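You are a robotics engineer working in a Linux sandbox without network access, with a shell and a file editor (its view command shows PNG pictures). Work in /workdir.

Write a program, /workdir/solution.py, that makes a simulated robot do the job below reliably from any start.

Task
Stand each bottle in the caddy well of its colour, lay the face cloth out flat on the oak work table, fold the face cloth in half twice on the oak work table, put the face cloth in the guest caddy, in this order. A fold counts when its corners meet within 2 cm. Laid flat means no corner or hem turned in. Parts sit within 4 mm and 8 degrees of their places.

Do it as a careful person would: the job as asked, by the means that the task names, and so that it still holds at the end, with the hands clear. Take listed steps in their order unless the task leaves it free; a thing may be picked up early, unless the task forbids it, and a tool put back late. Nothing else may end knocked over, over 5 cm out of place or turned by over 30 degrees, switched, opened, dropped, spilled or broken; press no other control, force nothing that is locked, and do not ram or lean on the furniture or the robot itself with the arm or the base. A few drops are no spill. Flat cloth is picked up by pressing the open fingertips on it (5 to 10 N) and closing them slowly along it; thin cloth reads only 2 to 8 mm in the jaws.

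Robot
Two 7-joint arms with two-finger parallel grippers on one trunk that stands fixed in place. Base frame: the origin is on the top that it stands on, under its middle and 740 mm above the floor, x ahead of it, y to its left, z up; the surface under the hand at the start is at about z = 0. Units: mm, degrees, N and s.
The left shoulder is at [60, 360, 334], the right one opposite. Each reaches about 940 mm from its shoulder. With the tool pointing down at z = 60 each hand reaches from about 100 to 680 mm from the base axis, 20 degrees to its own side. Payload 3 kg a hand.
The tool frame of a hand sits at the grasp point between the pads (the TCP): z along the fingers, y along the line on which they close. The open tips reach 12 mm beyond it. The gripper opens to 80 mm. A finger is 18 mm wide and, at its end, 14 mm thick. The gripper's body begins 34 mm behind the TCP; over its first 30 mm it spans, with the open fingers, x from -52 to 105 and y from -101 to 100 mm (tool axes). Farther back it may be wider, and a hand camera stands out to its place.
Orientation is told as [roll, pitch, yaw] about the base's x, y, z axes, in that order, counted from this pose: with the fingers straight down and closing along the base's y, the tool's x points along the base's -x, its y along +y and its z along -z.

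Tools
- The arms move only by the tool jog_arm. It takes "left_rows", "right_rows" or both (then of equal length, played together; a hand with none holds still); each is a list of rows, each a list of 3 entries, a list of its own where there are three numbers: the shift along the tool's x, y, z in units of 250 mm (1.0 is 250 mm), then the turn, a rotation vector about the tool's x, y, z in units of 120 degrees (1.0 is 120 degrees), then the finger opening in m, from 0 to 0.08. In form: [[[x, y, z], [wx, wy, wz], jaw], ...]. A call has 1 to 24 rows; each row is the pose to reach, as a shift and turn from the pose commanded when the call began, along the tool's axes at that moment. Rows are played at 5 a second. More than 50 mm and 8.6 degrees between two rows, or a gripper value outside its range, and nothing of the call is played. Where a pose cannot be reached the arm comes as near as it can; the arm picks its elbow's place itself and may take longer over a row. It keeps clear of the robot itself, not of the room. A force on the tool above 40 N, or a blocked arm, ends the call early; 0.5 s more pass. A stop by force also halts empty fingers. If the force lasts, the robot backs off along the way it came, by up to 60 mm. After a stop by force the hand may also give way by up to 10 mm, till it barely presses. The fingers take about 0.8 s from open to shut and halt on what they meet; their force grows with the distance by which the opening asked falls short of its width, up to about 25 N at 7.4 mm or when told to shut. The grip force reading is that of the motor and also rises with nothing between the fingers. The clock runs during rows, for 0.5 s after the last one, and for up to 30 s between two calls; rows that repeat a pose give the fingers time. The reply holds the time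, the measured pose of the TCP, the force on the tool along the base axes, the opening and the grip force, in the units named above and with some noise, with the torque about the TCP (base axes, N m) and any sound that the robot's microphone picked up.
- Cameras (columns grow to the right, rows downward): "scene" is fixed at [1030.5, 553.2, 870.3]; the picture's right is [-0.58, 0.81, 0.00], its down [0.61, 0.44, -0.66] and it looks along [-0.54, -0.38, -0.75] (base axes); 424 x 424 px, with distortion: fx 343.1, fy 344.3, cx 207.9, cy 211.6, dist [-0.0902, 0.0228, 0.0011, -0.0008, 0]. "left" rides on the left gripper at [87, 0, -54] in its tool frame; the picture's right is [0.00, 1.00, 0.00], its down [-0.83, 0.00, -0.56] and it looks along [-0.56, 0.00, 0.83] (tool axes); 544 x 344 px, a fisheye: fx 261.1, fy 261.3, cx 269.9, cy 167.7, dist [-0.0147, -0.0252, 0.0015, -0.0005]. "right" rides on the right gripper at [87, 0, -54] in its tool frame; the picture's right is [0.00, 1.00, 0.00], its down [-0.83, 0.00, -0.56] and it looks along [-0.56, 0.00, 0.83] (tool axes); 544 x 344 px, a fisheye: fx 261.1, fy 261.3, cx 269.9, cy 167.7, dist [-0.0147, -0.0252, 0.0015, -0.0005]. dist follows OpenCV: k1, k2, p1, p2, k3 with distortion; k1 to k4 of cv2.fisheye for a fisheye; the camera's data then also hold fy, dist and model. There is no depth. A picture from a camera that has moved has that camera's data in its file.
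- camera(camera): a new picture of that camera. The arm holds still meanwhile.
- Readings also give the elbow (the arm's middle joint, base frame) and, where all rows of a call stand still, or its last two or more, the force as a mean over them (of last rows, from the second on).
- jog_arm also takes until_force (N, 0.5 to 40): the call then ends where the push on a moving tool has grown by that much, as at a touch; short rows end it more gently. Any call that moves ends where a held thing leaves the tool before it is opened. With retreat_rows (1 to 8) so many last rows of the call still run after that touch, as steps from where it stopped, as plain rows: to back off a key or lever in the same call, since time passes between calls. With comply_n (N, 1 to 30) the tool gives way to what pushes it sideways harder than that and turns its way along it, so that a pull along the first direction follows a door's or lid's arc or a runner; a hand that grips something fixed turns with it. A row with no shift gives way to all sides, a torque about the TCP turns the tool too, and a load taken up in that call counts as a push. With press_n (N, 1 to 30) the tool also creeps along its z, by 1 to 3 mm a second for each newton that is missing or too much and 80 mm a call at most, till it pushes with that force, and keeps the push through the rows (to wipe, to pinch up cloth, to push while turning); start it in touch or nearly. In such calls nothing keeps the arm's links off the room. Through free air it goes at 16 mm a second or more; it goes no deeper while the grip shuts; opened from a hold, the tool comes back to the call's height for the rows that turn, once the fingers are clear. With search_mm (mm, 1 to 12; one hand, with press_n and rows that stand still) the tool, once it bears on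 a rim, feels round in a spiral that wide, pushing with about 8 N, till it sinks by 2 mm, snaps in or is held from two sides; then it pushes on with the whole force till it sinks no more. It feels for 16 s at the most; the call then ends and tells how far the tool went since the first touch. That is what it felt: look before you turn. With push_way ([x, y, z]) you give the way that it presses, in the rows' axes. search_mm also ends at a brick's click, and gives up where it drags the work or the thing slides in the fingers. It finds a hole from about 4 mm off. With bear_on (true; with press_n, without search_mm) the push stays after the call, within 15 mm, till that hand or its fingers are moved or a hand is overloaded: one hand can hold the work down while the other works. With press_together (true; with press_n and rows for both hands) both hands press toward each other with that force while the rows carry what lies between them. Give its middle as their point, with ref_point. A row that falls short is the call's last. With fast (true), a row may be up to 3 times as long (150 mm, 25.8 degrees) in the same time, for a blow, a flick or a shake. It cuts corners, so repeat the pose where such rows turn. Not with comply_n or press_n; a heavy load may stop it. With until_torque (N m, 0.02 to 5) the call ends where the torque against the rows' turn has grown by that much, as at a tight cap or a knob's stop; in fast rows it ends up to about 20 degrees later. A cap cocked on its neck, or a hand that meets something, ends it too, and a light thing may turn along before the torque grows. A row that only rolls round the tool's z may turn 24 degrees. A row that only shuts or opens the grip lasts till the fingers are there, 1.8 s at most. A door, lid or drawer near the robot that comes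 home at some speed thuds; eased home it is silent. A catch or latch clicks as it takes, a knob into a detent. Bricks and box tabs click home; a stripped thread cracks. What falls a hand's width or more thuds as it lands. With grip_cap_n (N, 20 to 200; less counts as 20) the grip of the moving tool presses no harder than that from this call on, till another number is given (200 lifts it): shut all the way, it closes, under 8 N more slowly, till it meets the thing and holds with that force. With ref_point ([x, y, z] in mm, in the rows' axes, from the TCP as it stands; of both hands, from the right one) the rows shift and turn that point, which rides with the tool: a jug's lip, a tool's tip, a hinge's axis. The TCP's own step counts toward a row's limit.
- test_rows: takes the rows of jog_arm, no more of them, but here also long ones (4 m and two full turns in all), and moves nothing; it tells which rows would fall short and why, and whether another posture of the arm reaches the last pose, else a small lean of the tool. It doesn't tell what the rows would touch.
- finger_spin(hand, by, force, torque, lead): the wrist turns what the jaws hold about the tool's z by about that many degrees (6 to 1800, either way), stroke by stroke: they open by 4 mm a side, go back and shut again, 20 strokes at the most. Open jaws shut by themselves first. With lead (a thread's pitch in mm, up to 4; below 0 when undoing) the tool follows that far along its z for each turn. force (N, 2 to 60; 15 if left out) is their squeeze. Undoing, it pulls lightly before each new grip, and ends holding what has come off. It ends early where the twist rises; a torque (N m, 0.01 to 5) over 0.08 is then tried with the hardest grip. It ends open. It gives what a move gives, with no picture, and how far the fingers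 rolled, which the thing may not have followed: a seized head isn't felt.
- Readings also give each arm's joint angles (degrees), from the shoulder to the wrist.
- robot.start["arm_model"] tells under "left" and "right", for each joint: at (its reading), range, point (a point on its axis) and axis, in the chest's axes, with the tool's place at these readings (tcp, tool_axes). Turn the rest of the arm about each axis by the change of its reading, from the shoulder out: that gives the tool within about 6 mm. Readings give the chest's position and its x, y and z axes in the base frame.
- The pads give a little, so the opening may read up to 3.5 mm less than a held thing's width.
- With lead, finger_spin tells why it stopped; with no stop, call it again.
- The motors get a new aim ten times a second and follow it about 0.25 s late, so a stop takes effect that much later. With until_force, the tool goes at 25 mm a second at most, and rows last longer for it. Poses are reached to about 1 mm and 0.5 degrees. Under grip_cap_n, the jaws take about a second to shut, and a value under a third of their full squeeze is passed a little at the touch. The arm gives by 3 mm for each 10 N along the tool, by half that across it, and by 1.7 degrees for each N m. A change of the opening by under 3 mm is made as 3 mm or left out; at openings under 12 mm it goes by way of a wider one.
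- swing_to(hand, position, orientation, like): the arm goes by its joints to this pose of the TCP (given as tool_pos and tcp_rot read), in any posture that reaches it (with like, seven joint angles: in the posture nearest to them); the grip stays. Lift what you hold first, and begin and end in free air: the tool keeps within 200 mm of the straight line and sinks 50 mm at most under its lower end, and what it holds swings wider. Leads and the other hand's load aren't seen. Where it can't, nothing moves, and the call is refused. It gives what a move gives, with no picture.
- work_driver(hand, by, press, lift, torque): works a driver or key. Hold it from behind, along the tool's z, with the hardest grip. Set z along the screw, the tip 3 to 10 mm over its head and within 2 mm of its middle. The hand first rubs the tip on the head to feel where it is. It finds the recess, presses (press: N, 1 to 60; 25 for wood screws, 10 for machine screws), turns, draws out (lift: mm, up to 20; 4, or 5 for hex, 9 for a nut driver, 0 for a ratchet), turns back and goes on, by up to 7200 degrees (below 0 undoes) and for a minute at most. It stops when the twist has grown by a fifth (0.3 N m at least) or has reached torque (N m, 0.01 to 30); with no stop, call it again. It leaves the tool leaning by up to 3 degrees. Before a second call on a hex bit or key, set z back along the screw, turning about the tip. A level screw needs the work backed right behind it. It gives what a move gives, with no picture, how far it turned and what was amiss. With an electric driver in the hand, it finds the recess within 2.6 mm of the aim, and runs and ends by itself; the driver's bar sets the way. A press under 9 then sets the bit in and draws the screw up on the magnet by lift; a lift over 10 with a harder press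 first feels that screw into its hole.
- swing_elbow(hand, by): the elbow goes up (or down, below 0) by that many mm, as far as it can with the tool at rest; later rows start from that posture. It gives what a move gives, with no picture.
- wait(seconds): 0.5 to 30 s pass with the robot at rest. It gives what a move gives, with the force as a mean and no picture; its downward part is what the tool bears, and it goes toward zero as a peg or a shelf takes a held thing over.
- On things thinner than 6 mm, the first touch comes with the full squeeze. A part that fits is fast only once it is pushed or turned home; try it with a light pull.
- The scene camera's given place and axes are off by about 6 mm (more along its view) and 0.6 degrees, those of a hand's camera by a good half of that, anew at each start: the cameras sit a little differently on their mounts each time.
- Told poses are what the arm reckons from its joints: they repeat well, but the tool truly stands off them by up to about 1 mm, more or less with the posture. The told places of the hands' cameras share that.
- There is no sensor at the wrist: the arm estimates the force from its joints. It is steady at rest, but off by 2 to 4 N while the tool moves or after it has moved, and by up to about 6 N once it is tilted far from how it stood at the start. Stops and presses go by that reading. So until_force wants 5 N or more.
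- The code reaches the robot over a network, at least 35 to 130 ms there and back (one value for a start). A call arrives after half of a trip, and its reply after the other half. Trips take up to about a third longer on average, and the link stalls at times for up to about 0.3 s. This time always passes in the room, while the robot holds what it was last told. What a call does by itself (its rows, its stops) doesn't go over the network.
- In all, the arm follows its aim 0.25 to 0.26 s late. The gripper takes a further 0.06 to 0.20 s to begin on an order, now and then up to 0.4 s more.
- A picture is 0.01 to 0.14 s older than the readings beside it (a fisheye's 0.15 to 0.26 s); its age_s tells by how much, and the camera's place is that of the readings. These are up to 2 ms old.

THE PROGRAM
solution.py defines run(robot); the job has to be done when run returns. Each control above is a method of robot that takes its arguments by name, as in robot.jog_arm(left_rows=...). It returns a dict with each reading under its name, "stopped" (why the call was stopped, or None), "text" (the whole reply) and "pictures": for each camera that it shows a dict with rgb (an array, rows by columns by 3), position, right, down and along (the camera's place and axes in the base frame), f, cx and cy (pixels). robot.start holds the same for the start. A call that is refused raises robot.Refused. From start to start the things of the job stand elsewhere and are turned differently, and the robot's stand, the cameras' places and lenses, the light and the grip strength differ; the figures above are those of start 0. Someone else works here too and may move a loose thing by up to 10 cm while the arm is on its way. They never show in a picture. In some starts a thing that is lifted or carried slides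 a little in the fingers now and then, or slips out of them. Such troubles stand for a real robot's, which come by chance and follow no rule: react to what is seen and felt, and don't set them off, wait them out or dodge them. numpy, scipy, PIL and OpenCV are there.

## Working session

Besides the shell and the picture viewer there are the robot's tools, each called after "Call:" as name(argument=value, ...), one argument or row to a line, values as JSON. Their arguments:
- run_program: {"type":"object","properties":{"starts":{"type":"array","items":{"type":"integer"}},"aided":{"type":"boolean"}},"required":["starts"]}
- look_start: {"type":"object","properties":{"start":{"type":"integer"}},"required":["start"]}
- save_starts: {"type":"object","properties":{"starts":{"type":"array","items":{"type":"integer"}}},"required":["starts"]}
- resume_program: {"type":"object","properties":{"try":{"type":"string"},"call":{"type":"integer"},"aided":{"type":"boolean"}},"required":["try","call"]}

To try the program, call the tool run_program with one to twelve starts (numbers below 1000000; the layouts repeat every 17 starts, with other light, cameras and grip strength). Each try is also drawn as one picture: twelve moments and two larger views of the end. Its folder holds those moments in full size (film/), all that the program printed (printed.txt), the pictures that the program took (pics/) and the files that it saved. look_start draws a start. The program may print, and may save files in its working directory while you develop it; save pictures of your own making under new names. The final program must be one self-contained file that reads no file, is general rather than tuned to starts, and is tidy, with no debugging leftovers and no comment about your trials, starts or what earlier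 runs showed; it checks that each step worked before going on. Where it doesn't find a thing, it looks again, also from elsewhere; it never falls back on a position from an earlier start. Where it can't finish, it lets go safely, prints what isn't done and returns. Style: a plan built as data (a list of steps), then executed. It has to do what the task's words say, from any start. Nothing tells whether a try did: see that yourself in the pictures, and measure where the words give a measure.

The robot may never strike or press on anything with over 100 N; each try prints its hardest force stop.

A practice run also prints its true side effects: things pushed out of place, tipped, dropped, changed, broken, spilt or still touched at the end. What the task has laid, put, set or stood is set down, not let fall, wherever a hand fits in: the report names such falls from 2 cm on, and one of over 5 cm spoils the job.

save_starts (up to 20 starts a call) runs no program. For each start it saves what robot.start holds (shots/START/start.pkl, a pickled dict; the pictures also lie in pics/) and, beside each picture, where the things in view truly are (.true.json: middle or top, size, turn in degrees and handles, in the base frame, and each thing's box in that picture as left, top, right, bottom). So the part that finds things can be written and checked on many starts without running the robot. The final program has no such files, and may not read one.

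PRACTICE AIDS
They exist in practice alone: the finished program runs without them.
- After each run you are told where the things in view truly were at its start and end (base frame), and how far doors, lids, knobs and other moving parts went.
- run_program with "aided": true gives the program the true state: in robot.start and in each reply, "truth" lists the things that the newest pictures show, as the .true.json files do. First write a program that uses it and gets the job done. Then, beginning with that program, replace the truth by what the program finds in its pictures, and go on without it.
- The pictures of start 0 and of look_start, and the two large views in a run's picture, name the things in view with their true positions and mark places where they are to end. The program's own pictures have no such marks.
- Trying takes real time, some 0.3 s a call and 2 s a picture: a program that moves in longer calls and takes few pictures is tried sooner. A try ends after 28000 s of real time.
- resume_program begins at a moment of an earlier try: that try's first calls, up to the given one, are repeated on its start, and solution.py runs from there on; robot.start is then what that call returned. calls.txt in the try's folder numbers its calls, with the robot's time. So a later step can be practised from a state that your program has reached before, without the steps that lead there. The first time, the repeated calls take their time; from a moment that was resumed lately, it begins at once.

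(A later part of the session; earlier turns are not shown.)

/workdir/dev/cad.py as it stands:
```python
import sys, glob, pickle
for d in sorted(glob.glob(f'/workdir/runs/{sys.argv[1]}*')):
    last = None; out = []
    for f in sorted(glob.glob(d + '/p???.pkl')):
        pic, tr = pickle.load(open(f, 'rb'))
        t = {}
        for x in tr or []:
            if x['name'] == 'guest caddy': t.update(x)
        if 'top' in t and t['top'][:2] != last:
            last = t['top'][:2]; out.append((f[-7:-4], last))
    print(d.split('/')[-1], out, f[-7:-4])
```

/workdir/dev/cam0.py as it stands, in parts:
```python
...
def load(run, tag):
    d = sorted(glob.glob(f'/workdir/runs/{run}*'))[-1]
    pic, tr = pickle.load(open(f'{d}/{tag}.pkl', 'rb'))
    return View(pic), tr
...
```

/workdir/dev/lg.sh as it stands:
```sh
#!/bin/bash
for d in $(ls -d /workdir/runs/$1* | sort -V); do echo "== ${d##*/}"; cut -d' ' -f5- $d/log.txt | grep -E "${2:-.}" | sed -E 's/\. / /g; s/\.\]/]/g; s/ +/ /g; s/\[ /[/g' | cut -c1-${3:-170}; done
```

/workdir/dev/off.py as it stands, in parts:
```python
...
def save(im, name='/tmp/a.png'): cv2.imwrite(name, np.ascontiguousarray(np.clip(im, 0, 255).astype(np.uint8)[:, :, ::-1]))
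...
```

```bash
cd /workdir; dev/lg.sh 020_start23 "FOLD|hem|corner|SETB|!" 170 | tail -n +7| sed 's/| True//; s/the commanded pose is now the measured one//'; dev/lg.sh 020_start21 "quad" 250 | sed -n 4,6p; dev/lg.sh 020_start19 "quad" 250 | sed -n 11,12p
python3 - <<'EOF'
import glob,re,pickle
from PIL import Image, ImageDraw
L=[]
for d in sorted(glob.glob('runs/020*')):
    prev=False
    for l in open(d+'/log.txt'):
        if '] corner' in l: prev=True
        elif 'SETBACK' in l or 'out of reach' in l: prev=False
        elif '] quad' in l and prev:
            L.append((d,int(re.search(r' p(\d+)\]', l).group(1)))); prev=False
W=Image.new('RGB',(5*320,((len(L)+4)//5)*275))
for i,(d,n) in enumerate(L):
    im=Image.open(f'{d}/my_p{n:03d}.png').crop((112,0,432,275)); ImageDraw.Draw(im).text((3,3),f'{d[-7:]} {n}',fill=(255,255,0)); W.paste(im,(i%5*320,i//5*275))
W.save('/tmp/a.png')
s=pickle.load(open(glob.glob('shots/0/start.pkl')[0],'rb'))
for h in ('left','right'): print(h,[j['range'] for j in s['arm_model'][h]['joints']] if 'joints' in s['arm_model'][h] else s['arm_model'][h])
EOF
```

```text
FOLD1 [7 -5 19] [3 7 18]  
FOLD2 [4 -2 6] [0 12 7] [-2 -1 18] 15  
hem [533.09 -205.78] [512.71 88.67] 1 True 
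hem [496.77 89.57] [504.51 -204.97] 2 True 
SETBACK the fingers closed on nothing 
hem [498.72 80.99] [516.81 -209.03] 2 True 
SETBACK the fingers closed on nothing 
hem [500.51 76.1 ] [524.5 -212.5] 2 True 
SETBACK the fingers closed on nothing 
corner right [676.51 -205.68] 53.83 -90 cloth TRUE [[504, 80, 3], [533, 92, 15], [541, -206, 17], [531, -217, 7]] top 23.0 open 0.53
hem [658.51 98.09] [390.58 -36.08] 2 False 
hem [374.47 87.42] [361.62 -207.01] 2 True 
hem [495.27 76.19] [493.82 -219.53] 2 True 
FOLD1 [2 -8 -19] [5 -3 -12]  
FOLD2 [7 -9 18] [0 -25 -4] [-5 -20 0] 25  
corner left [386.32 -15.21] 22.09 90 cloth TRUE [[343, -197, 17], [347, -206, 3], [361, -107, 21], [355, -138, 17]] top 34.0 open 0.32
corner right [472.8 59.8] 54.58 90 cloth TRUE [[469, 62, 8], [519, 32, 3], [576, 100, 10], [531, 76, 11]] top 46.0 open 0.33
corner left [425.9 -253.25] -30.71 -90 cloth TRUE [[656, 86, 12], [479, -31, 3], [423, -256, 3], [494, -14, 3]] top 36.0 open 0.56
! jog_arm ['stopped in row 8 (left hand): the force on the tool passed its limit at 40 N (the readings are from after the stop); the commanded pose is now the measured on
SETBACK the fingers closed on nothing 
corner left [658.35 85.26] -29.45 90 cloth TRUE [[656, 86, 12], [479, -31, 3], [424, -256, 4], [494, -14, 3]] top 36.0 open 0.56
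corner left [401.34 -220.73] -33.86 -90 cloth TRUE [[661, 91, 11], [497, -43, 3], [402, -215, 3], [542, -20, 3]] top 30.0 open 0.62
! jog_arm ['left hand out of reach, approached as far as the arm can: row 19 (row 19: joint 7 at its end (1 is at the shoulder); short by 14.0 mm and 7.0 degrees)'] 
! jog_arm ['left hand out of reach, approached as far as the arm can: row 1 (row 1: joint 7 at its end (1 is at the shoulder); short by 12.0 mm and 7.0 degrees)'] 
! jog_arm ["left hand out of reach, approached as far as the arm can: row 6 (row 6: the arm would meet the robot's body; short by 13.0 mm and 2.0 degrees)"] 
! jog_arm ["left hand out of reach, approached as far as the arm can: row 2 (row 2: the arm would meet the robot's body; short by 42.0 mm and 5.0 degrees)"] 
quad [[358.8, -249.2], [658.6, -259.1], [671.5, 38.6], [374.8, 51.1]] [299.99 297.91 296.88 300.7 ] 12.12 cloth TRUE [[375, 52, 3], [671, 37, 7], [658, -258, 4], [358, -247, 3]] top 12.0 open 1.0
quad [[383.6, -271.9], [677.9, -257.2], [674.6, 30.9], [379.5, 31.0]] [294.63 288.2 295.03 302.89] 13.43 cloth TRUE [[671, 36, 11], [379, 32, 3], [382, -269, 5], [674, -255, 13]] top 13.0 open 0.99
quad [[376.7, -257.9], [676.0, -259.1], [667.2, 37.2], [369.1, 42.1]] [299.29 296.39 298.2 300.09] 9.02 cloth TRUE [[369, 46, 5], [669, 34, 5], [675, -255, 3], [377, -256, 3]] top 11.0 open 1.0
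quad [[382.9, -217.0], [680.9, -197.0], [655.1, 93.4], [357.1, 84.7]] [298.65 291.49 298.11 302.78] 9.8 cloth TRUE [[356, 86, 5], [656, 90, 6], [679, -197, 3], [381, -214, 3]] top 10.0 open 1.0
quad [[407.7, -249.9], [620.3, 38.9], [500.7, 33.4], [313.2, -151.2]] [358.65 119.77 263.09 136.69] 76.72 cloth TRUE [[655, 83, 4], [538, -7, 3], [399, -237, 3], [465, 4, 3]] top 34.0 open 0.42
left {'at': [-13.14, -15.32, -0.4, 142.94, -0.06, 52.33, -13.46], 'range': [[-164.0, 164.0], [-99.0, 99.0], [-164.0, 164.0], [6.0, 174.0], [-164.0, 164.0], [-33.0, 179.0], [-209.0, 119.0]], 'point': [[60.0, 360.0, 0.0], [60.0, 360.0, 0.0], [-21.3, 341.0, 304.8], [56.0, 359.7, 326.6], [400.8, 442.3, 157.6], [400.8, 442.3, 157.6], [486.5, 462.7, 50.6]], 'axis': [[0.0, 0.0, -1.0], [-0.2274, 0.9738, 0.0], [0.2573, 0.0601, -0.9645], [-0.2339, 0.9723, -0.0018], [-0.7704, -0.1842, 0.6104], [-0.2333, 0.9724, -0.001], [-0.001, 0.0008, 1.0]], 'slides': [False, False, False, False, False, False, False], 'tcp': [486.6, 462.7, -49.4], 'tool_axes': [[-1.0, -0.0006, -0.001], [-0.0006, 1.0, -0.0008], [0.001, -0.0008, -1.0]]}
right {'at': [27.65, 28.87, 1.49, 89.98, -0.81, 61.15, 29.36], 'range': [[-164.0, 164.0], [-99.0, 99.0], [-164.0, 164.0], [6.0, 174.0], [-164.0, 164.0], [-33.0, 179.0], [-209.0, 119.0]], 'point': [[60.0, -360.0, 0.0], [60.0, -360.0, 0.0], [195.2, -289.2, 276.7], [258.1, -253.8, 236.9], [586.6, -70.4, 123.9], [586.6, -70.4, 123.9], [663.3, -27.3, 16.9]], 'axis': [[0.0, 0.0, 1.0], [-0.4641, 0.8858, 0.0], [0.4277, 0.2241, 0.8757], [-0.484, 0.875, 0.0125], [0.7635, 0.4293, -0.4825], [-0.49, 0.8717, 0.0001], [0.0, 0.0002, -1.0]], 'slides': [False, False, False, False, False, False, False], 'tcp': [663.3, -27.3, -83.1], 'tool_axes': [[-1.0, 0.0003, 0.0], [0.0003, 1.0, 0.0002], [0.0, 0.0002,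 -1.0]]}
```

View /tmp/a.png

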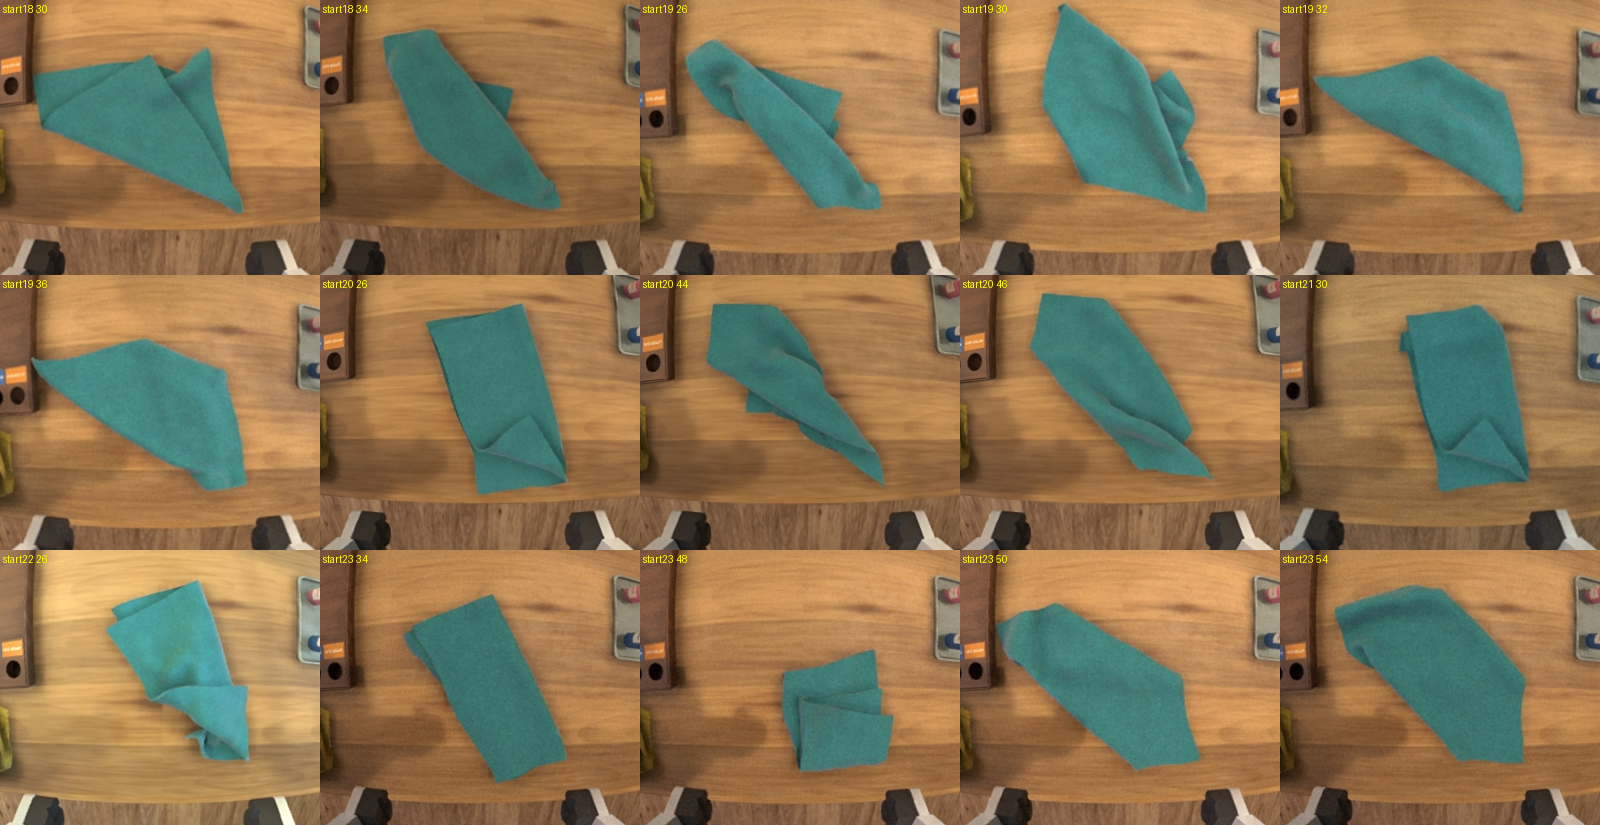

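```bash
cd /workdir; python3 - <<'EOF'
import json,glob,numpy as np
np.set_printoptions(precision=0,suppress=True,linewidth=200)
for f in sorted(glob.glob('runs/020*/rec.txt')):
    for l in open(f):
        r=json.loads(l)
        if 'f2' not in r: continue
        a,b,c=(np.array(r[k]) for k in ('flat','f1','f2'))
        o=[int(np.argmin(a[:,:2]@d)) for d in ([1,-1],[-1,-1],[-1,1],[1,1])]
        a,b,c=a[o],b[o],c[o]
        print(r['start'],o,{k:round(r[k]) for k in ('left','right','off','wide','z','arc')},(b[1]-b[0])[:2],(b[2]-b[3])[:2],'bottom moved',(b[0]-a[0])[:2],(b[3]-a[3])[:2],'|',{k:round(r[k],2 if k=='share' else None) for k in ('short2','off2','share','z2','arc2')},*(c[1:]-c[0])[:,:2],(c[0]-b[0])[:2])
EOF
sed -n 1,3p runs/020_start19/calls.txt; python3 dev/cad.py 020_start19; grep -n "thud" -B3 -A3 runs/020_start19/log.txt | cut -c1-150 | tail -8
```

```text
18 [0, 1, 2, 3] {'left': 32, 'right': 34, 'off': 7, 'wide': -1, 'z': 31, 'arc': 95} [2. 3.] [ 0. 10.] bottom moved [ 2. -1.] [ 5. -1.] | {'short2': 32, 'off2': 6, 'share': 0.43, 'z2': 34, 'arc2': 90} [1. 3.] [ 6. 10.] [ 7. -1.] [-1.  3.]
18 [0, 1, 2, 3] {'left': 33, 'right': 36, 'off': -2, 'wide': -2, 'z': 26, 'arc': 92} [ 3. -5.] [ 4. -1.] bottom moved [ 2. -1.] [3. 2.] | {'short2': 34, 'off2': 0, 'share': 0.47, 'z2': 40, 'arc2': 79} [-2. -5.] [0. 6.] [ -5. -11.] [ 0. -2.]
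19 [0, 1, 2, 3] {'left': 26, 'right': 37, 'off': 0, 'wide': -1, 'z': 27, 'arc': 68} [-3. -9.] [8. 0.] bottom moved [2. 0.] [2. 1.] | {'short2': 32, 'off2': 4, 'share': 0.5, 'z2': 39, 'arc2': 74} [-5. -8.] [8. 8.] [-4. -6.] [0. 0.]
20 [0, 1, 2, 3] {'left': 31, 'right': 38, 'off': 7, 'wide': 1, 'z': 24, 'arc': 93} [3. 3.] [7. 6.] bottom moved [-2.  0.] [4. 1.] | {'short2': 30, 'off2': 2, 'share': 0.47, 'z2': 36, 'arc2': 76} [4. 3.] [ 5. 11.] [1. 0.] [-1.  1.]
20 [3, 2, 1, 0] {'left': 32, 'right': 37, 'off': 6, 'wide': 1, 'z': 24, 'arc': 70} [13.  9.] [12. 13.] bottom moved [ 4. -2.] [-5.  3.] | {'short2': 33, 'off2': 0, 'share': 0.43, 'z2': 41, 'arc2': 103} [11.  8.] [17. 33.] [ 6. 33.] [ 1. -1.]
21 [0, 1, 2, 3] {'left': 25, 'right': 32, 'off': 5, 'wide': -2, 'z': 26, 'arc': 67} [ 8. -2.] [ 7. 10.] bottom moved [-7. -2.] [4. 0.] | {'short2': 29, 'off2': 3, 'share': 0.43, 'z2': 39, 'arc2': 68} [ 2. -1.] [8. 8.] [ 4. -1.] [1. 4.]
22 [0, 1, 2, 3] {'left': 27, 'right': 34, 'off': 2, 'wide': 1, 'z': 25, 'arc': 79} [ 1. -3.] [5. 3.] bottom moved [0. 1.] [0. 3.] | {'short2': 29, 'off2': 4, 'share': 0.42, 'z2': 40, 'arc2': 65} [ 0. -2.] [ 5. 13.] [1. 3.] [-1.  1.]
23 [0, 1, 2, 3] {'left': 30, 'right': 38, 'off': 6, 'wide': -1, 'z': 26, 'arc': 92} [4. 0.] [10.  5.] bottom moved [-1. -1.] [2. 1.] | {'short2': 28, 'off2': 1, 'share': 0.46, 'z2': 37, 'arc2': 65} [3. 1.] [11. 14.] [3. 2.] [0. 3.]
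23 [0, 1, 2, 3] {'left': 34, 'right': 38, 'off': 1, 'wide': 0, 'z': 32, 'arc': 99} [ 7. -5.] [3. 7.] bottom moved [4. 0.] [4. 0.] | {'short2': 28, 'off2': 0, 'share': 0.43, 'z2': 41, 'arc2': 90} [ 4. -2.] [ 0. 12.] [-2. -1.] [-1.  0.]
23 [2, 3, 0, 1] {'left': 26, 'right': 29, 'off': 7, 'wide': -1, 'z': 27, 'arc': 79} [-5.  3.] [-2.  8.] bottom moved [-2. -2.] [3. 0.] | {'short2': 34, 'off2': 1, 'share': 0.48, 'z2': 40, 'arc2': 70} [-5.  5.] [ 0. 25.] [ 7. 16.] [ 0. -2.]
1 3.0 s jog_arm
2 3.0 s camera
3 7.5 s jog_arm
020_start19 [('001', [340.0, -375.0]), ('028', [339.0, -390.0]), ('034', [345.0, -375.0])] 037
65-[557s w1885 c212 p37] nip [(np.float64(18.7), 17.9)] 
66-[564s w1911 c214 p37] ! jog_arm ['left hand out of reach, approached as far as the arm can: row 18 (row 18: joint 7 at its end (1 is at the shoulde
67-[564s w1914 c215 p37] ! jog_arm ['left hand out of reach, approached as far as the arm can: row 1 (row 1: joint 7 at its end (1 is at the shoulder)
68:[566s w1936 c216 p37] ! jog_arm ['heard: thud'] 
69-[569s w1940 c218 p37] ! jog_arm ["left hand out of reach, approached as far as the arm can: row 7 (row 7: the arm would meet the robot's body; shor
70-[570s w1942 c219 p37] ! jog_arm ["left hand out of reach, approached as far as the arm can: row 2 (row 2: the arm would meet the robot's body; shor
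```

```bash
cd /workdir; ls; wc -l src/*.py dev/*.py; cat src/10_head.py src/20_view.py
```

```text
__pycache__
dev
pics
runs
shots
solution.py
src
src_old
start0
   125 src/10_head.py
   123 src/20_view.py
   124 src/30_caddy.py
   183 src/40_bottle.py
    96 src/50_cloth.py
   110 src/60_rig.py
   259 src/70_job.py
   276 src/80_clothwork.py
    26 dev/c1.py
    40 dev/c2.py
    30 dev/c3.py
    10 dev/c4.py
     8 dev/c5.py
     8 dev/c6.py
    11 dev/cad.py
    27 dev/cam0.py
   162 dev/cl.py
    64 dev/core0.py
    19 dev/devlog.py
    28 dev/e1.py
    31 dev/e2.py
    23 dev/e3.py
    16 dev/e4.py
    48 dev/hook.py
    11 dev/l1.py
    69 dev/lib0.py
    19 dev/m1.py
    13 dev/moved.py
    17 dev/multi.py
    10 dev/off.py
    14 dev/sheet.py
    13 dev/t1.py
    18 dev/t2.py
    39 dev/t3.py
    20 dev/t4.py
     9 dev/t5.py
    35 dev/t6.py
    12 dev/t7.py
  2146 total
"""Stand five bottles in their caddy wells, then spread, fold and stow a face cloth.

Units are mm and degrees in the base frame. A pose is [x, y, z, roll, pitch, yaw].
"""
import itertools
import math
from dataclasses import dataclass

import cv2
import numpy as np
from scipy.optimize import least_squares, linear_sum_assignment
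from scipy.spatial.transform import Rotation

HANDS = ("left", "right")
SHOULDER = {"left": np.array([60.0, 360.0, 334.0]), "right": np.array([60.0, -360.0, 334.0])}
STRETCH = (240.0, 700.0)                        # usable distance from shoulder to wrist
TOOL_DOWN = np.diag([-1.0, 1.0, -1.0])
GRIPPER_BODY = np.array([(-52.0, -101.0, -150.0), (105.0, 101.0, -34.0)])      # a box in the tool's axes
UP = np.array([0.0, 0.0, 1.0])
TABLE_AREA = (110.0, 750.0, -640.0, 620.0)      # x and y limits of the searched table top

HUES = {"orange": 28.0, "green": 106.0, "blue": 215.0, "purple": 290.0, "pink": 352.0}
CLOTH_HUE = 172.0
OAK = np.array([1.0, 0.73, 0.46])               # red, green and blue of oak under even light

BOTTLE_RADIUS = 13.7
TALL_BOTTLE = (58.0, 78.0, 10.0)                # height of the body, whole height, radius of the cap
BOTTLE_SHAPES = {"pink": (44.0, 64.0, 10.0)}
WELL_PITCH, WELL_RADIUS, WELL_TOP, CADDY_FLOOR = 44.0, 14.7, 28.0, 5.0
LABEL_BEHIND, BAY_BEHIND = 32.0, 155.0          # from the row of wells to the labels and the cloth bay
CADDY_HALF_WIDTH = 116.0
CLOTH_SIDE = 300.0


class Failure(Exception):
    """A step that cannot be done."""


class Setback(Exception):
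    """An attempt that went wrong; the step looks afresh and tries again."""


# ---------------------------------------------------------------- geometry

def pose(xy, z, yaw=0.0, pitch=0.0, roll=0.0):
    return np.array([xy[0], xy[1], z, roll, pitch, yaw], float)


def axes(p):
    return Rotation.from_euler("xyz", p[3:], degrees=True).as_matrix() @ TOOL_DOWN


def heading(angle):
    return np.array([math.cos(math.radians(angle)), math.sin(math.radians(angle))])


def bearing(v):
    return math.degrees(math.atan2(v[1], v[0]))


def wrap(angle, period=360.0):
    return (angle + period / 2) % period - period / 2


def length(v):
    return float(np.linalg.norm(v))


def unit(v):
    return np.asarray(v, float) / max(length(v), 1e-9)


def across(v):
    """A level direction turned a quarter to the left."""
    return np.array([-v[1], v[0]])


def circle(count):
    angles = np.linspace(0, 2 * np.pi, count, endpoint=False)
    return np.stack([np.cos(angles), np.sin(angles)], -1)


def at_height(xy, z):
    xy = np.asarray(xy, float)
    return np.concatenate([xy, np.broadcast_to(z, xy.shape[:-1])[..., None]], -1)


def stretch(hand, p):
    """Distance from the shoulder to the wrist's centre at a tool pose."""
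    along = axes(p)[:, 2]
    to_shoulder = SHOULDER[hand] - (p[:3] - 207 * along)
    axial = to_shoulder @ along
    return math.hypot(axial, length(to_shoulder - axial * along) - 88)


def azimuth(hand, p):
    return bearing(p[:2] - SHOULDER[hand][:2])


def wrist_turn(hand, p):
    """How far a pose turns the wrist from the middle of its range."""
    return wrap(p[5] - azimuth(hand, p) - 45)


def reaches(hand, *poses):
    return all(STRETCH[0] <= stretch(hand, p) <= STRETCH[1] and abs(wrist_turn(hand, p)) < 155 for p in poses)


def hand_room(p, opening, points):
    """Distance from the fingers and the gripper's body to the nearest of some points."""
    local = (points - p[:3]) @ axes(p)
    fingers = np.array([(-10, -opening / 2 - 20, -34), (10, opening / 2 + 20, 12)])
    return min(np.linalg.norm(local - np.clip(local, *box), axis=1).min(initial=99.0) for box in (fingers, GRIPPER_BODY))


def at_level(p, z):
    return np.array([p[0], p[1], z, *p[3:]])


def shifted(p, by):
    return p + [*by, 0, 0, 0, 0]


def raised(p, by):
    return p + [0, 0, by, 0, 0, 0]


# ---------------------------------------------------------------- pictures

def sample(image, pixels):
    """Interpolated values of an image at an array of pixel positions."""
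    flat = pixels.reshape(-1, 2).astype(np.float32)
    rows = np.pad(flat, ((0, -len(flat) % 1024), (0, 0))).reshape(-1, 1024, 2)
    values = cv2.remap(image, rows[..., 0], rows[..., 1], cv2.INTER_LINEAR)
    return values.reshape(-1, *image.shape[2:])[:len(flat)].reshape(*pixels.shape[:-1], *image.shape[2:])


def ramp(values, low, high):
    return np.clip((values - low) / (high - low), 0.0, 1.0)


def oak_gains(rgb):
    """Channel gains that take a camera's colour cast out, from the oak in a picture."""
    hue, saturation, value = cv2.split(cv2.cvtColor(cv2.blur(rgb, (5, 5)).astype(np.float32), cv2.COLOR_RGB2HSV))
    oak = (hue > 18) & (hue < 45) & (saturation > 0.35) & (value > 70) & (value < 245)
    if oak.sum() < 500:
        return np.ones(3)
    colours = rgb[oak] + 1.0
    return (OAK / np.median(colours / colours[:, :1], axis=0)) ** 0.8


class View:
    """A hand camera's picture. `mount` corrects the camera's told place: a shift and a turn in its own axes."""

    def __init__(self, picture, mount, gains, opening):
        self.picture = picture
        self.focal = np.array([picture["f"], picture["fy"]], float)
        self.middle = np.array([picture["cx"], picture["cy"]], float)
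        self.lens = np.array(picture["dist"], float)
        self.remount(mount)
        self.rgb = cv2.GaussianBlur(picture["rgb"].astype(np.float32), (0, 0), 0.7)
        self.log = np.log(self.rgb + 8)
        balanced = self.rgb * np.asarray(gains, np.float32)
        self.hue, self.saturation, self.value = cv2.split(cv2.cvtColor(balanced, cv2.COLOR_RGB2HSV))
        self.glare = ramp(self.rgb.max(2), 225, 250)
        self.clear = self._clear_of_hand(opening)

    def remount(self, mount):
        told = Rotation.from_matrix([self.picture[k] for k in ("right", "down", "along")]).as_matrix()
        self.origin = np.array(self.picture["position"], float) + told.T @ mount[:3]
        self.frame = Rotation.from_rotvec(mount[3:], degrees=True).as_matrix() @ told

    def _clear_of_hand(self, opening):
        """1 inside the lens's circle where neither the fingers nor the gripper's body show."""
        v, u = np.indices(self.hue.shape)
        u, v = (u - self.middle[0]) / self.focal[0], (v - self.middle[1]) / self.focal[1]
        aside = np.abs(u) - opening / 215
        fingers = (v > 0.24) & (aside > -0.05) & (aside < 0.17 + 1.2 * (v - 0.24))
        return ((np.hypot(u, v) < 1.0) & (v < 0.53 - 0.17 * u * u) & ~fingers).astype(np.float32)

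    def _bend(self, angle):
        a2 = np.minimum(angle, 1.35) ** 2
        return 1 + a2 * (self.lens[0] + a2 * (self.lens[1] + a2 * (self.lens[2] + a2 * self.lens[3])))

    def project(self, points):
        local = (np.asarray(points, float) - self.origin) @ self.frame.T
        aside = np.hypot(local[..., 0], local[..., 1]) + 1e-9
        angle = np.arctan2(aside, local[..., 2])
        return local[..., :2] * (angle * self._bend(angle) / aside)[..., None] * self.focal + self.middle

    def rays(self, pixels):
        flat = (np.asarray(pixels, float) - self.middle) / self.focal
        bent = np.hypot(flat[..., 0], flat[..., 1]) + 1e-9
        angle = bent
        for _ in range(6):
            angle = bent / self._bend(angle)
        return np.concatenate([flat * (np.sin(angle) / bent)[..., None], np.cos(angle)[..., None]], -1) @ self.frame

    def on_level(self, pixels, z):
        rays = self.rays(pixels)
        return self.origin[:2] + rays[..., :2] * ((z - self.origin[2]) / np.minimum(rays[..., 2:], -1e-3))

    def at(self, image, points):
        return sample(image, self.project(points))

    def tinted(self, hue, spread, saturation):
        near = ramp(np.abs(wrap(self.hue - hue)), spread + 5, spread - 5)
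        vivid = self.saturation / (saturation * (1 - 0.4 * self.glare))
        return near * ramp(vivid, 0.6, 1.2) * ramp(self.value, 15, 30) * self.clear

    def evidence(self, colour):
        """How much each pixel looks like a bottle's colour, the cloth or bare oak, from 0 to 1."""
        if colour == "cloth":
            return self.tinted(CLOTH_HUE, 27, 0.17)
        if colour == "oak":
            return self.tinted(34 + 10 * self.glare, 20 + 10 * self.glare, 0.27)
        if colour == "orange":
            warmth = self.log[..., 0] - self.log[..., 2]
            brown = (np.abs(wrap(self.hue - 30)) < 18) & (self.saturation > 0.3) & (self.clear > 0)
            oak = np.percentile(warmth[brown], 60) if brown.any() else 0.8
            return ramp(warmth - oak, 0.2, 0.55) * self.tinted(24 + 8 * self.glare, 16 + 8 * self.glare, 0.4)
        spread, saturation = {"green": (38, 0.28), "blue": (18, 0.33), "purple": (35, 0.22), "pink": (17, 0.22)}[colour]
        return self.tinted(HUES[colour], spread, saturation)


class Grid:
    """A raster on the table: rows run along x, columns along y."""

    def __init__(self, area, cell):
        self.corner, self.cell = np.array([area[0], area[2]], float), cell
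        xs, ys = np.arange(area[0], area[1], cell), np.arange(area[2], area[3], cell)
        self.xy = np.stack(np.meshgrid(xs, ys, indexing="ij"), -1)

    def place(self, pixels):
        return self.corner + np.asarray(pixels, float)[..., ::-1] * self.cell

    def at(self, image, xy):
        return sample(image.astype(np.float32), ((np.asarray(xy, float) - self.corner) / self.cell)[..., ::-1])

    def peak(self, score):
        return self.xy[np.unravel_index(np.argmax(score), score.shape)], float(score.max())


def steepest(profiles):
    """Sub-sample index and size of the largest value in each row."""
    best = np.clip(profiles.argmax(1), 1, profiles.shape[1] - 2)
    before, peak, after = (profiles[np.arange(len(best)), best + k] for k in (-1, 0, 1))
    return best + np.clip(0.5 * (before - after) / np.minimum(before - 2 * peak + after, -1e-9), -1, 1), peak
```

```bash
cd /workdir; cat src/30_caddy.py src/40_bottle.py
```

```text
# ---------------------------------------------------------------- the caddy

@dataclass
class Caddy:
    middle: np.ndarray      # the middle well
    yaw: float              # from the cloth bay toward the wells
    colours: list           # of the wells, from right to left

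    def point(self, out, left):
        return self.middle + np.multiply.outer(out, heading(self.yaw)) + np.multiply.outer(left, heading(self.yaw + 90))

    def well(self, colour):
        return self.point(0.0, (self.colours.index(colour) - 2) * WELL_PITCH)

    @property
    def bay(self):
        return self.point(-BAY_BEHIND, 0.0)

    def on_well_block(self, places):
        out, left = (places - self.middle) @ heading(self.yaw), (places - self.middle) @ heading(self.yaw + 90)
        return (np.abs(out + 12) < 48) & (np.abs(left) < 135)


def find_caddy(view, near=None):
    """The row of five coloured labels with the wells beside it, or None. `near` is where it last stood."""
    grid = Grid(TABLE_AREA, 2.0)
    top = at_height(grid.xy, WELL_TOP)
    shares = [cv2.blur(view.at(view.evidence(colour), top), (7, 7)) for colour in HUES]
    light = view.at(view.log.mean(2), top)
    hollow = np.clip(cv2.blur(light, (21, 21)) - cv2.blur(light, (9, 9)), 0, 0.3)
    hollow *= cv2.erode(view.at(view.clear, top), np.ones((21, 21)))
    places = grid.xy[cv2.dilate(np.max(shares, axis=0), np.ones((5, 5))) > 0.3]
    yaws = np.arange(-180.0, 180.0, 3.0)
    if near:
        places = places[np.linalg.norm(places - near.middle, axis=1) < 170]
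        yaws = near.yaw + np.arange(-45.0, 46.0, 3.0)
    if not len(places):
        return None
    lefts, best = np.arange(-2, 3) * WELL_PITCH, (0.0, None, None)
    for yaw in yaws:
        row = places[:, None] + np.multiply.outer(lefts, heading(yaw + 90))
        labels = np.minimum(np.dstack([grid.at(share, row) for share in shares]), 0.6)
        score = np.minimum(labels.max(2).sum(1), labels.max(1).sum(1))
        score += 2 * grid.at(hollow, row + LABEL_BEHIND * heading(yaw)).sum(1)
        if score.max() > best[0]:
            best = (score.max(), places[score.argmax()], yaw)
    if best[0] < (1.7 if near else 3.4):
        return None
    caddy = Caddy(best[1] + LABEL_BEHIND * heading(best[2]), best[2], [])
    caddy = centre_on_labels(view, caddy)
    out, left = np.meshgrid(np.linspace(-9, 9, 5) - LABEL_BEHIND, np.linspace(-15, 15, 7))
    misfit = []
    for centre in lefts:
        hues = view.at(view.hue, at_height(caddy.point(out, left + centre), WELL_TOP))
        misfit.append([np.median(np.abs(wrap(hues - hue))) for hue in HUES.values()])
    caddy.colours = [list(HUES)[k] for k in linear_sum_assignment(np.array(misfit))[1]]
    return caddy


def centre_on_labels(view, caddy):
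    """Shift and turn a rough estimate until the labels' borders fit."""
    border = [(s * 12.3, a, s, 0) for s in (-1, 1) for a in np.linspace(-16, 16, 5)]
    border += [(a, s * 20.3, 0, s) for s in (-1, 1) for a in np.linspace(-8, 8, 3)]
    border = np.array([(o - LABEL_BEHIND, l + k * WELL_PITCH, no, nl) for k in range(-2, 3) for o, l, no, nl in border])
    for span, turn in ((14.0, 5.0), (2.0, 1.0)):
        steps = np.linspace(-span, span, 15)
        shifts = np.stack(np.meshgrid(steps, steps), -1).reshape(-1, 1, 2)
        best = (-1.0, caddy)
        for yaw in caddy.yaw + np.linspace(-turn, turn, 9):
            trial = Caddy(caddy.middle, yaw, caddy.colours)
            inner, outer = (view.at(view.log, at_height(trial.point(*(border[:, :2] + d * border[:, 2:]).T) + shifts, WELL_TOP))
                            for d in (-2.0, 1.5))
            score = np.minimum(np.linalg.norm(inner - outer, axis=2), 0.9).mean(1)
            if score.max() > best[0]:
                best = (score.max(), Caddy(caddy.middle + shifts[score.argmax(), 0], yaw, caddy.colours))
        caddy = best[1]
    return caddy


def trace_well(view, guess, slack=5.0):
    """The centre of an empty well near `guess` and the pixels of its rim, or None."""
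    ring = circle(48)
    light = view.log.mean(2)
    steps = np.arange(-slack, slack + 0.1, 1.0)
    centres = guess + np.stack(np.meshgrid(steps, steps), -1).reshape(-1, 1, 2)
    inner, outer = (view.at(light, at_height(centres + (WELL_RADIUS + d) * ring, WELL_TOP)) for d in (-1.5, 1.5))
    centre = centres[np.minimum(outer - inner, 0.6).mean(1).argmax(), 0]
    radii = WELL_RADIUS + np.arange(-3, 3.01, 0.25)
    spokes = at_height(centre + ring[:, None] * radii[:, None], WELL_TOP)
    index, rise = steepest(np.gradient(cv2.blur(view.at(view.rgb.mean(2), spokes), (3, 1)), axis=1))
    contrast = view.at(light, spokes[:, -3]) - view.at(light, spokes[:, 2])
    good = (contrast > 0.15) & (view.at(view.clear, spokes[:, -1]) > 0.9)
    if good.sum() < 30:
        return None
    rim = (centre + ring * (radii[0] + 0.25 * index)[:, None])[good]
    fit = least_squares(lambda c: np.linalg.norm(rim - c[:2], axis=1) - c[2], [*centre, WELL_RADIUS], loss="cauchy", f_scale=0.3)
    near = np.abs(fit.fun) < 0.8
    if near.sum() < 28 or abs(fit.x[2] - WELL_RADIUS) > 1.5:
        return None
    return fit.x[:2], view.project(at_height(rim[near], WELL_TOP))


def calibrate(views, caddy):
    """The camera's mount error and the caddy's place, from the wells seen in several views."""
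    rims = []
    for view in views:
        for left in np.arange(-2, 3) * WELL_PITCH:
            found = trace_well(view, caddy.point(0.0, left), slack=10.0)
            if found:
                rims.append((view, left, found[1]))
    if len(rims) < 3 * len(views):
        return None

    def misfit(p):
        for view in views:
            view.remount(p[:6])
        trial = Caddy(p[6:8], p[8], caddy.colours)
        off = [np.linalg.norm(view.on_level(rim, WELL_TOP) - trial.point(0.0, left), axis=1) - p[9] for view, left, rim in rims]
        return np.concatenate(off + [p[:3] / 4.0, p[3:6] / 0.5])

    fit = least_squares(misfit, [0] * 6 + [*caddy.middle, caddy.yaw, WELL_RADIUS], loss="soft_l1", f_scale=0.5)
    return fit.x[:6], Caddy(fit.x[6:8], fit.x[8], caddy.colours)


# ---------------------------------------------------------------- the bottles

@dataclass
class Bottle:
    colour: str
    foot: np.ndarray        # the middle of its bottom
    axis: np.ndarray        # from the bottom toward the cap

    @property
    def shape(self):
        """Height of the body, whole height and the cap's radius."""
        return BOTTLE_SHAPES.get(self.colour, TALL_BOTTLE)

    @property
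    def upright(self):
        return self.axis[2] > 0.9

    @property
    def middle(self):
        return self.foot + self.axis * self.shape[1] / 2

    def skin(self):
        """Rings of points round its bottom, waist, shoulder and cap."""
        body, height, cap = self.shape
        side = unit(np.cross(self.axis, (1.0, 0.0, 0.0) if self.upright else UP))
        ring = circle(16) @ [side, np.cross(self.axis, side)]
        levels = ((0.0, BOTTLE_RADIUS), (body / 2, BOTTLE_RADIUS), (body, BOTTLE_RADIUS), (height, cap))
        return np.concatenate([self.foot + h * self.axis + radius * ring for h, radius in levels])

    def freedom(self):
        """The ways in which a loose bottle may differ from this one.

        Each is a shift of the foot, a change of the axis and the usual size of that move.
        """
        still, half = np.zeros(3), self.shape[1] / 2
        moves = [((1, 0, 0), still, 8.0), ((0, 1, 0), still, 8.0), (UP, still, 4.0 if self.upright else 10.0)]
        if not self.upright:
            side = unit(np.cross(UP, self.axis))
            moves += [(-half * side, side, 0.4), (-half * UP, UP, 0.08)]
        return moves

    def moved(self, moves, amounts):
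        shifts, leans, _ = (np.array(column, float) for column in zip(*moves))
        return Bottle(self.colour, self.foot + amounts @ shifts, unit(self.axis + amounts @ leans))

    def tool_pitch(self):
        """For a bottle in the tool's axes: the pitch of the tool at which it is upright."""
        return math.degrees(math.atan2(self.axis[0], -self.axis[2]))

    def reversed(self):
        return Bottle(self.colour, self.foot + self.axis * self.shape[1], -self.axis)

    def in_tool(self, p):
        return Bottle(self.colour, axes(p).T @ (self.foot - p[:3]), axes(p).T @ self.axis)

    def in_room(self, p):
        return Bottle(self.colour, p[:3] + axes(p) @ self.foot, axes(p) @ self.axis)


def bottle_likeness(view, evidence, shape, feet, axis):
    """For each foot position: how well the colour fills a bottle's outline and stops at it."""
    body, height, cap = shape
    sight = feet + axis * height / 2 - view.origin
    side = np.cross(sight, axis)
    side /= np.linalg.norm(side, axis=-1, keepdims=True) + 1e-9
    away = np.cross(axis, side)

    def mean(spots):
        spots = np.array(spots, float)
        points = feet[:, None] + spots[:, :1] * axis + spots[:, 1:2] * side[:, None] + spots[:, 2:] * away[:, None]
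        return view.at(evidence, points).mean(1)

    low = mean([(4, -9, -9), (3, 0, -12.5), (4, 9, -9), (7, 0, -13)])
    waist = mean([(body * h, s, 0) for h in (0.3, 0.55, 0.85) for s in (-11, 11)])
    high = mean([(h, s, a) for h, a in ((body + 3, -10), (height - 8, -8), (height - 3, 0), (height - 3, 6)) for s in (-6, 6)])
    beside = mean([(h, s, 0) for h in (5, body / 2, body) for s in (-19, 19)] + [(height - 4, s * (cap + 4), 0) for s in (-1, 1)])
    beyond = mean([(h, s, a) for h, a in ((-4, -19), (-10, -27), (height + 4, 15), (height + 10, 22)) for s in (-5, 5)])
    return 0.35 * low + 0.2 * waist + 0.45 * high - 0.5 * beside - 0.5 * beyond


def find_bottle(view, colour, caddy, area=TABLE_AREA, cell=5.0):
    """The likeliest bottle of a colour within an area, with its score: one on the table, one on a thing, one lying."""
    evidence = view.evidence(colour)
    places = Grid(area, cell).xy.reshape(-1, 2)
    shape = BOTTLE_SHAPES.get(colour, TALL_BOTTLE)
    near_colour = cv2.dilate(evidence, np.ones((25, 25)))
    standing, standing_high = ([(UP, z + shape[1] / 2)] for z in (3.0, 26.0))
    lying = [(at_height(way, 0.0), z) for way in circle(24) for z in (16.0, 38.0)]
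    found = []
    for postures, handicap in ((standing, 0.0), (standing_high, 0.1), (lying, 0.12)):
        best = (0.0, None)
        for axis, z in postures:
            middles = at_height(places, z)
            feet = middles[view.at(near_colour, middles) > 0.5] - axis * shape[1] / 2
            if len(feet):
                score = bottle_likeness(view, evidence, shape, feet, axis) - handicap - 0.3 * caddy.on_well_block(feet[:, :2])
                if score.max() > best[0]:
                    best = (score.max(), Bottle(colour, feet[score.argmax()], axis))
        found.append(best)
    return found


def examine_bottle(view, rough, caddy):
    """Locate a bottle closely in a picture from nearby. Returns the share of its outline that was found, and the bottle."""
    x, y = rough.middle[:2]
    fits = [(0.0, 0.0, None)]
    for score, guess in find_bottle(view, rough.colour, caddy, (x - 130, x + 130, y - 130, y + 130), 3.0):
        if score > 0.3:
            for trial in [guess] if guess.upright else [guess, guess.reversed()]:
                found, bottle = fit_bottle(view, trial, trial.freedom(), (12, 7, 4, 2.5))
                fits.append((found + 0.2 * score, found, bottle))
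    return max(fits, key=lambda fit: fit[0])[1:]


def rim_points(bottle, eye):
    """Points on the edges of a bottle that show from `eye`: height on the axis, radius, outward way, is a rim."""
    body, height, cap = bottle.shape
    to_eye = eye - bottle.foot
    eye_height = to_eye @ bottle.axis
    flat = to_eye - eye_height * bottle.axis
    toward = unit(flat)
    side = np.cross(bottle.axis, toward)
    limb = math.acos(min(BOTTLE_RADIUS / max(length(flat), 1e-6), 1.0))
    full = np.linspace(0, 2 * np.pi, 28, endpoint=False)
    marks = [(0.0, BOTTLE_RADIUS, a, 1) for a in (full if eye_height < 0 else np.linspace(-0.85, 0.85, 16) * limb)]
    marks += [(h, BOTTLE_RADIUS, a, 0) for h in np.linspace(4, body - 4, 12) for a in (-limb, limb)]
    marks += [(height, cap, a, 1) for a in (full if eye_height > height else np.linspace(-1.2, 1.2, 12))]
    if not bottle.upright:
        marks += [(h, cap, a, 0) for h in np.linspace(height - 9, height - 2, 6) for a in (-limb, limb)]
    heights, radii, angles, rims = np.array(marks).T
    return heights, radii, np.outer(np.cos(angles), toward) + np.outer(np.sin(angles), side), rims > 0


def fit_bottle(view, bottle, moves, spans=(7, 4, 2.5), above=-99.0):
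    """Fit a bottle's outline, from a height upward, to the edges in a picture.

    Returns the share of the outline that was found, and the bottle.
    """
    sizes = np.array([move[2] for move in moves])
    amounts, found = np.zeros(len(moves)), 0.0
    for span in spans:
        guess = bottle.moved(moves, amounts)
        heights, radii, outward, rims = rim_points(guess, view.origin)
        around = outward * radii[:, None]
        points = guess.foot + np.outer(heights, guess.axis) + around
        pixels = view.project(points)
        tangent = view.project(points + np.where(rims[:, None], np.cross(guess.axis, outward), guess.axis)) - pixels
        normal = tangent[:, ::-1] * [1, -1] / np.linalg.norm(tangent, axis=1, keepdims=True)
        steps = np.arange(-span, span + 0.01, 0.5)
        profiles = sample(np.sqrt(view.rgb), pixels[:, None] + normal[:, None] * steps[:, None])
        slope = np.gradient(profiles, axis=1)
        change = np.linalg.norm(slope - 0.6 * slope.mean(2, keepdims=True), axis=2)
        index, strength = steepest(change * np.exp(-0.5 * (steps / span) ** 2))
        visible = (sample(view.clear, pixels) > 0.9) & (points[:, 2] > above)
        used = visible & (strength > 0.06)
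        if used.sum() < 12:
            return 0.0, guess
        edges = pixels + normal * (steps[0] + 0.5 * index)[:, None]

        def misfit(trial_amounts):
            trial = bottle.moved(moves, trial_amounts)
            off = ((view.project(trial.foot + np.outer(heights, trial.axis) + around) - edges) * normal).sum(1)
            return np.concatenate([span / 3 * np.arctan(off[used] * 3 / span), 2 * trial_amounts / sizes])

        fit = least_squares(misfit, amounts)
        amounts, found = fit.x, (np.abs(fit.fun[:used.sum()]) < 0.9).sum() / visible.sum()
    return found, bottle.moved(moves, amounts)


def fit_held_bottle(view, tool, held):
    """A gripped bottle in the tool's axes, by the picture; it may have slid or swung between the pads."""
    across, closing, _ = axes(tool).T
    guess = held.in_room(tool)
    swing = (-length(held.foot) * across, across, 0.02)
    moves = [(across, (0, 0, 0), 3.0), (closing, (0, 0, 0), 1.0), (UP, (0, 0, 0), 0.3), swing]
    found, bottle = fit_bottle(view, guess, moves, (10, 5, 2.5))
    if found < 0.7:
        trials = [guess.moved(moves, np.array([0, 0, -down, lean])) for down in (0, 5, 10) for lean in np.linspace(-0.3, 0.3, 7)]
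        found, bottle = max((fit_bottle(view, trial, moves, (10, 5, 2.5)) for trial in trials), key=lambda fit: fit[0])
    note("held", held.colour, found, bottle.in_tool(tool).foot - held.foot, bottle.in_tool(tool).tool_pitch())
    return bottle.in_tool(tool) if found >= 0.7 else held
```

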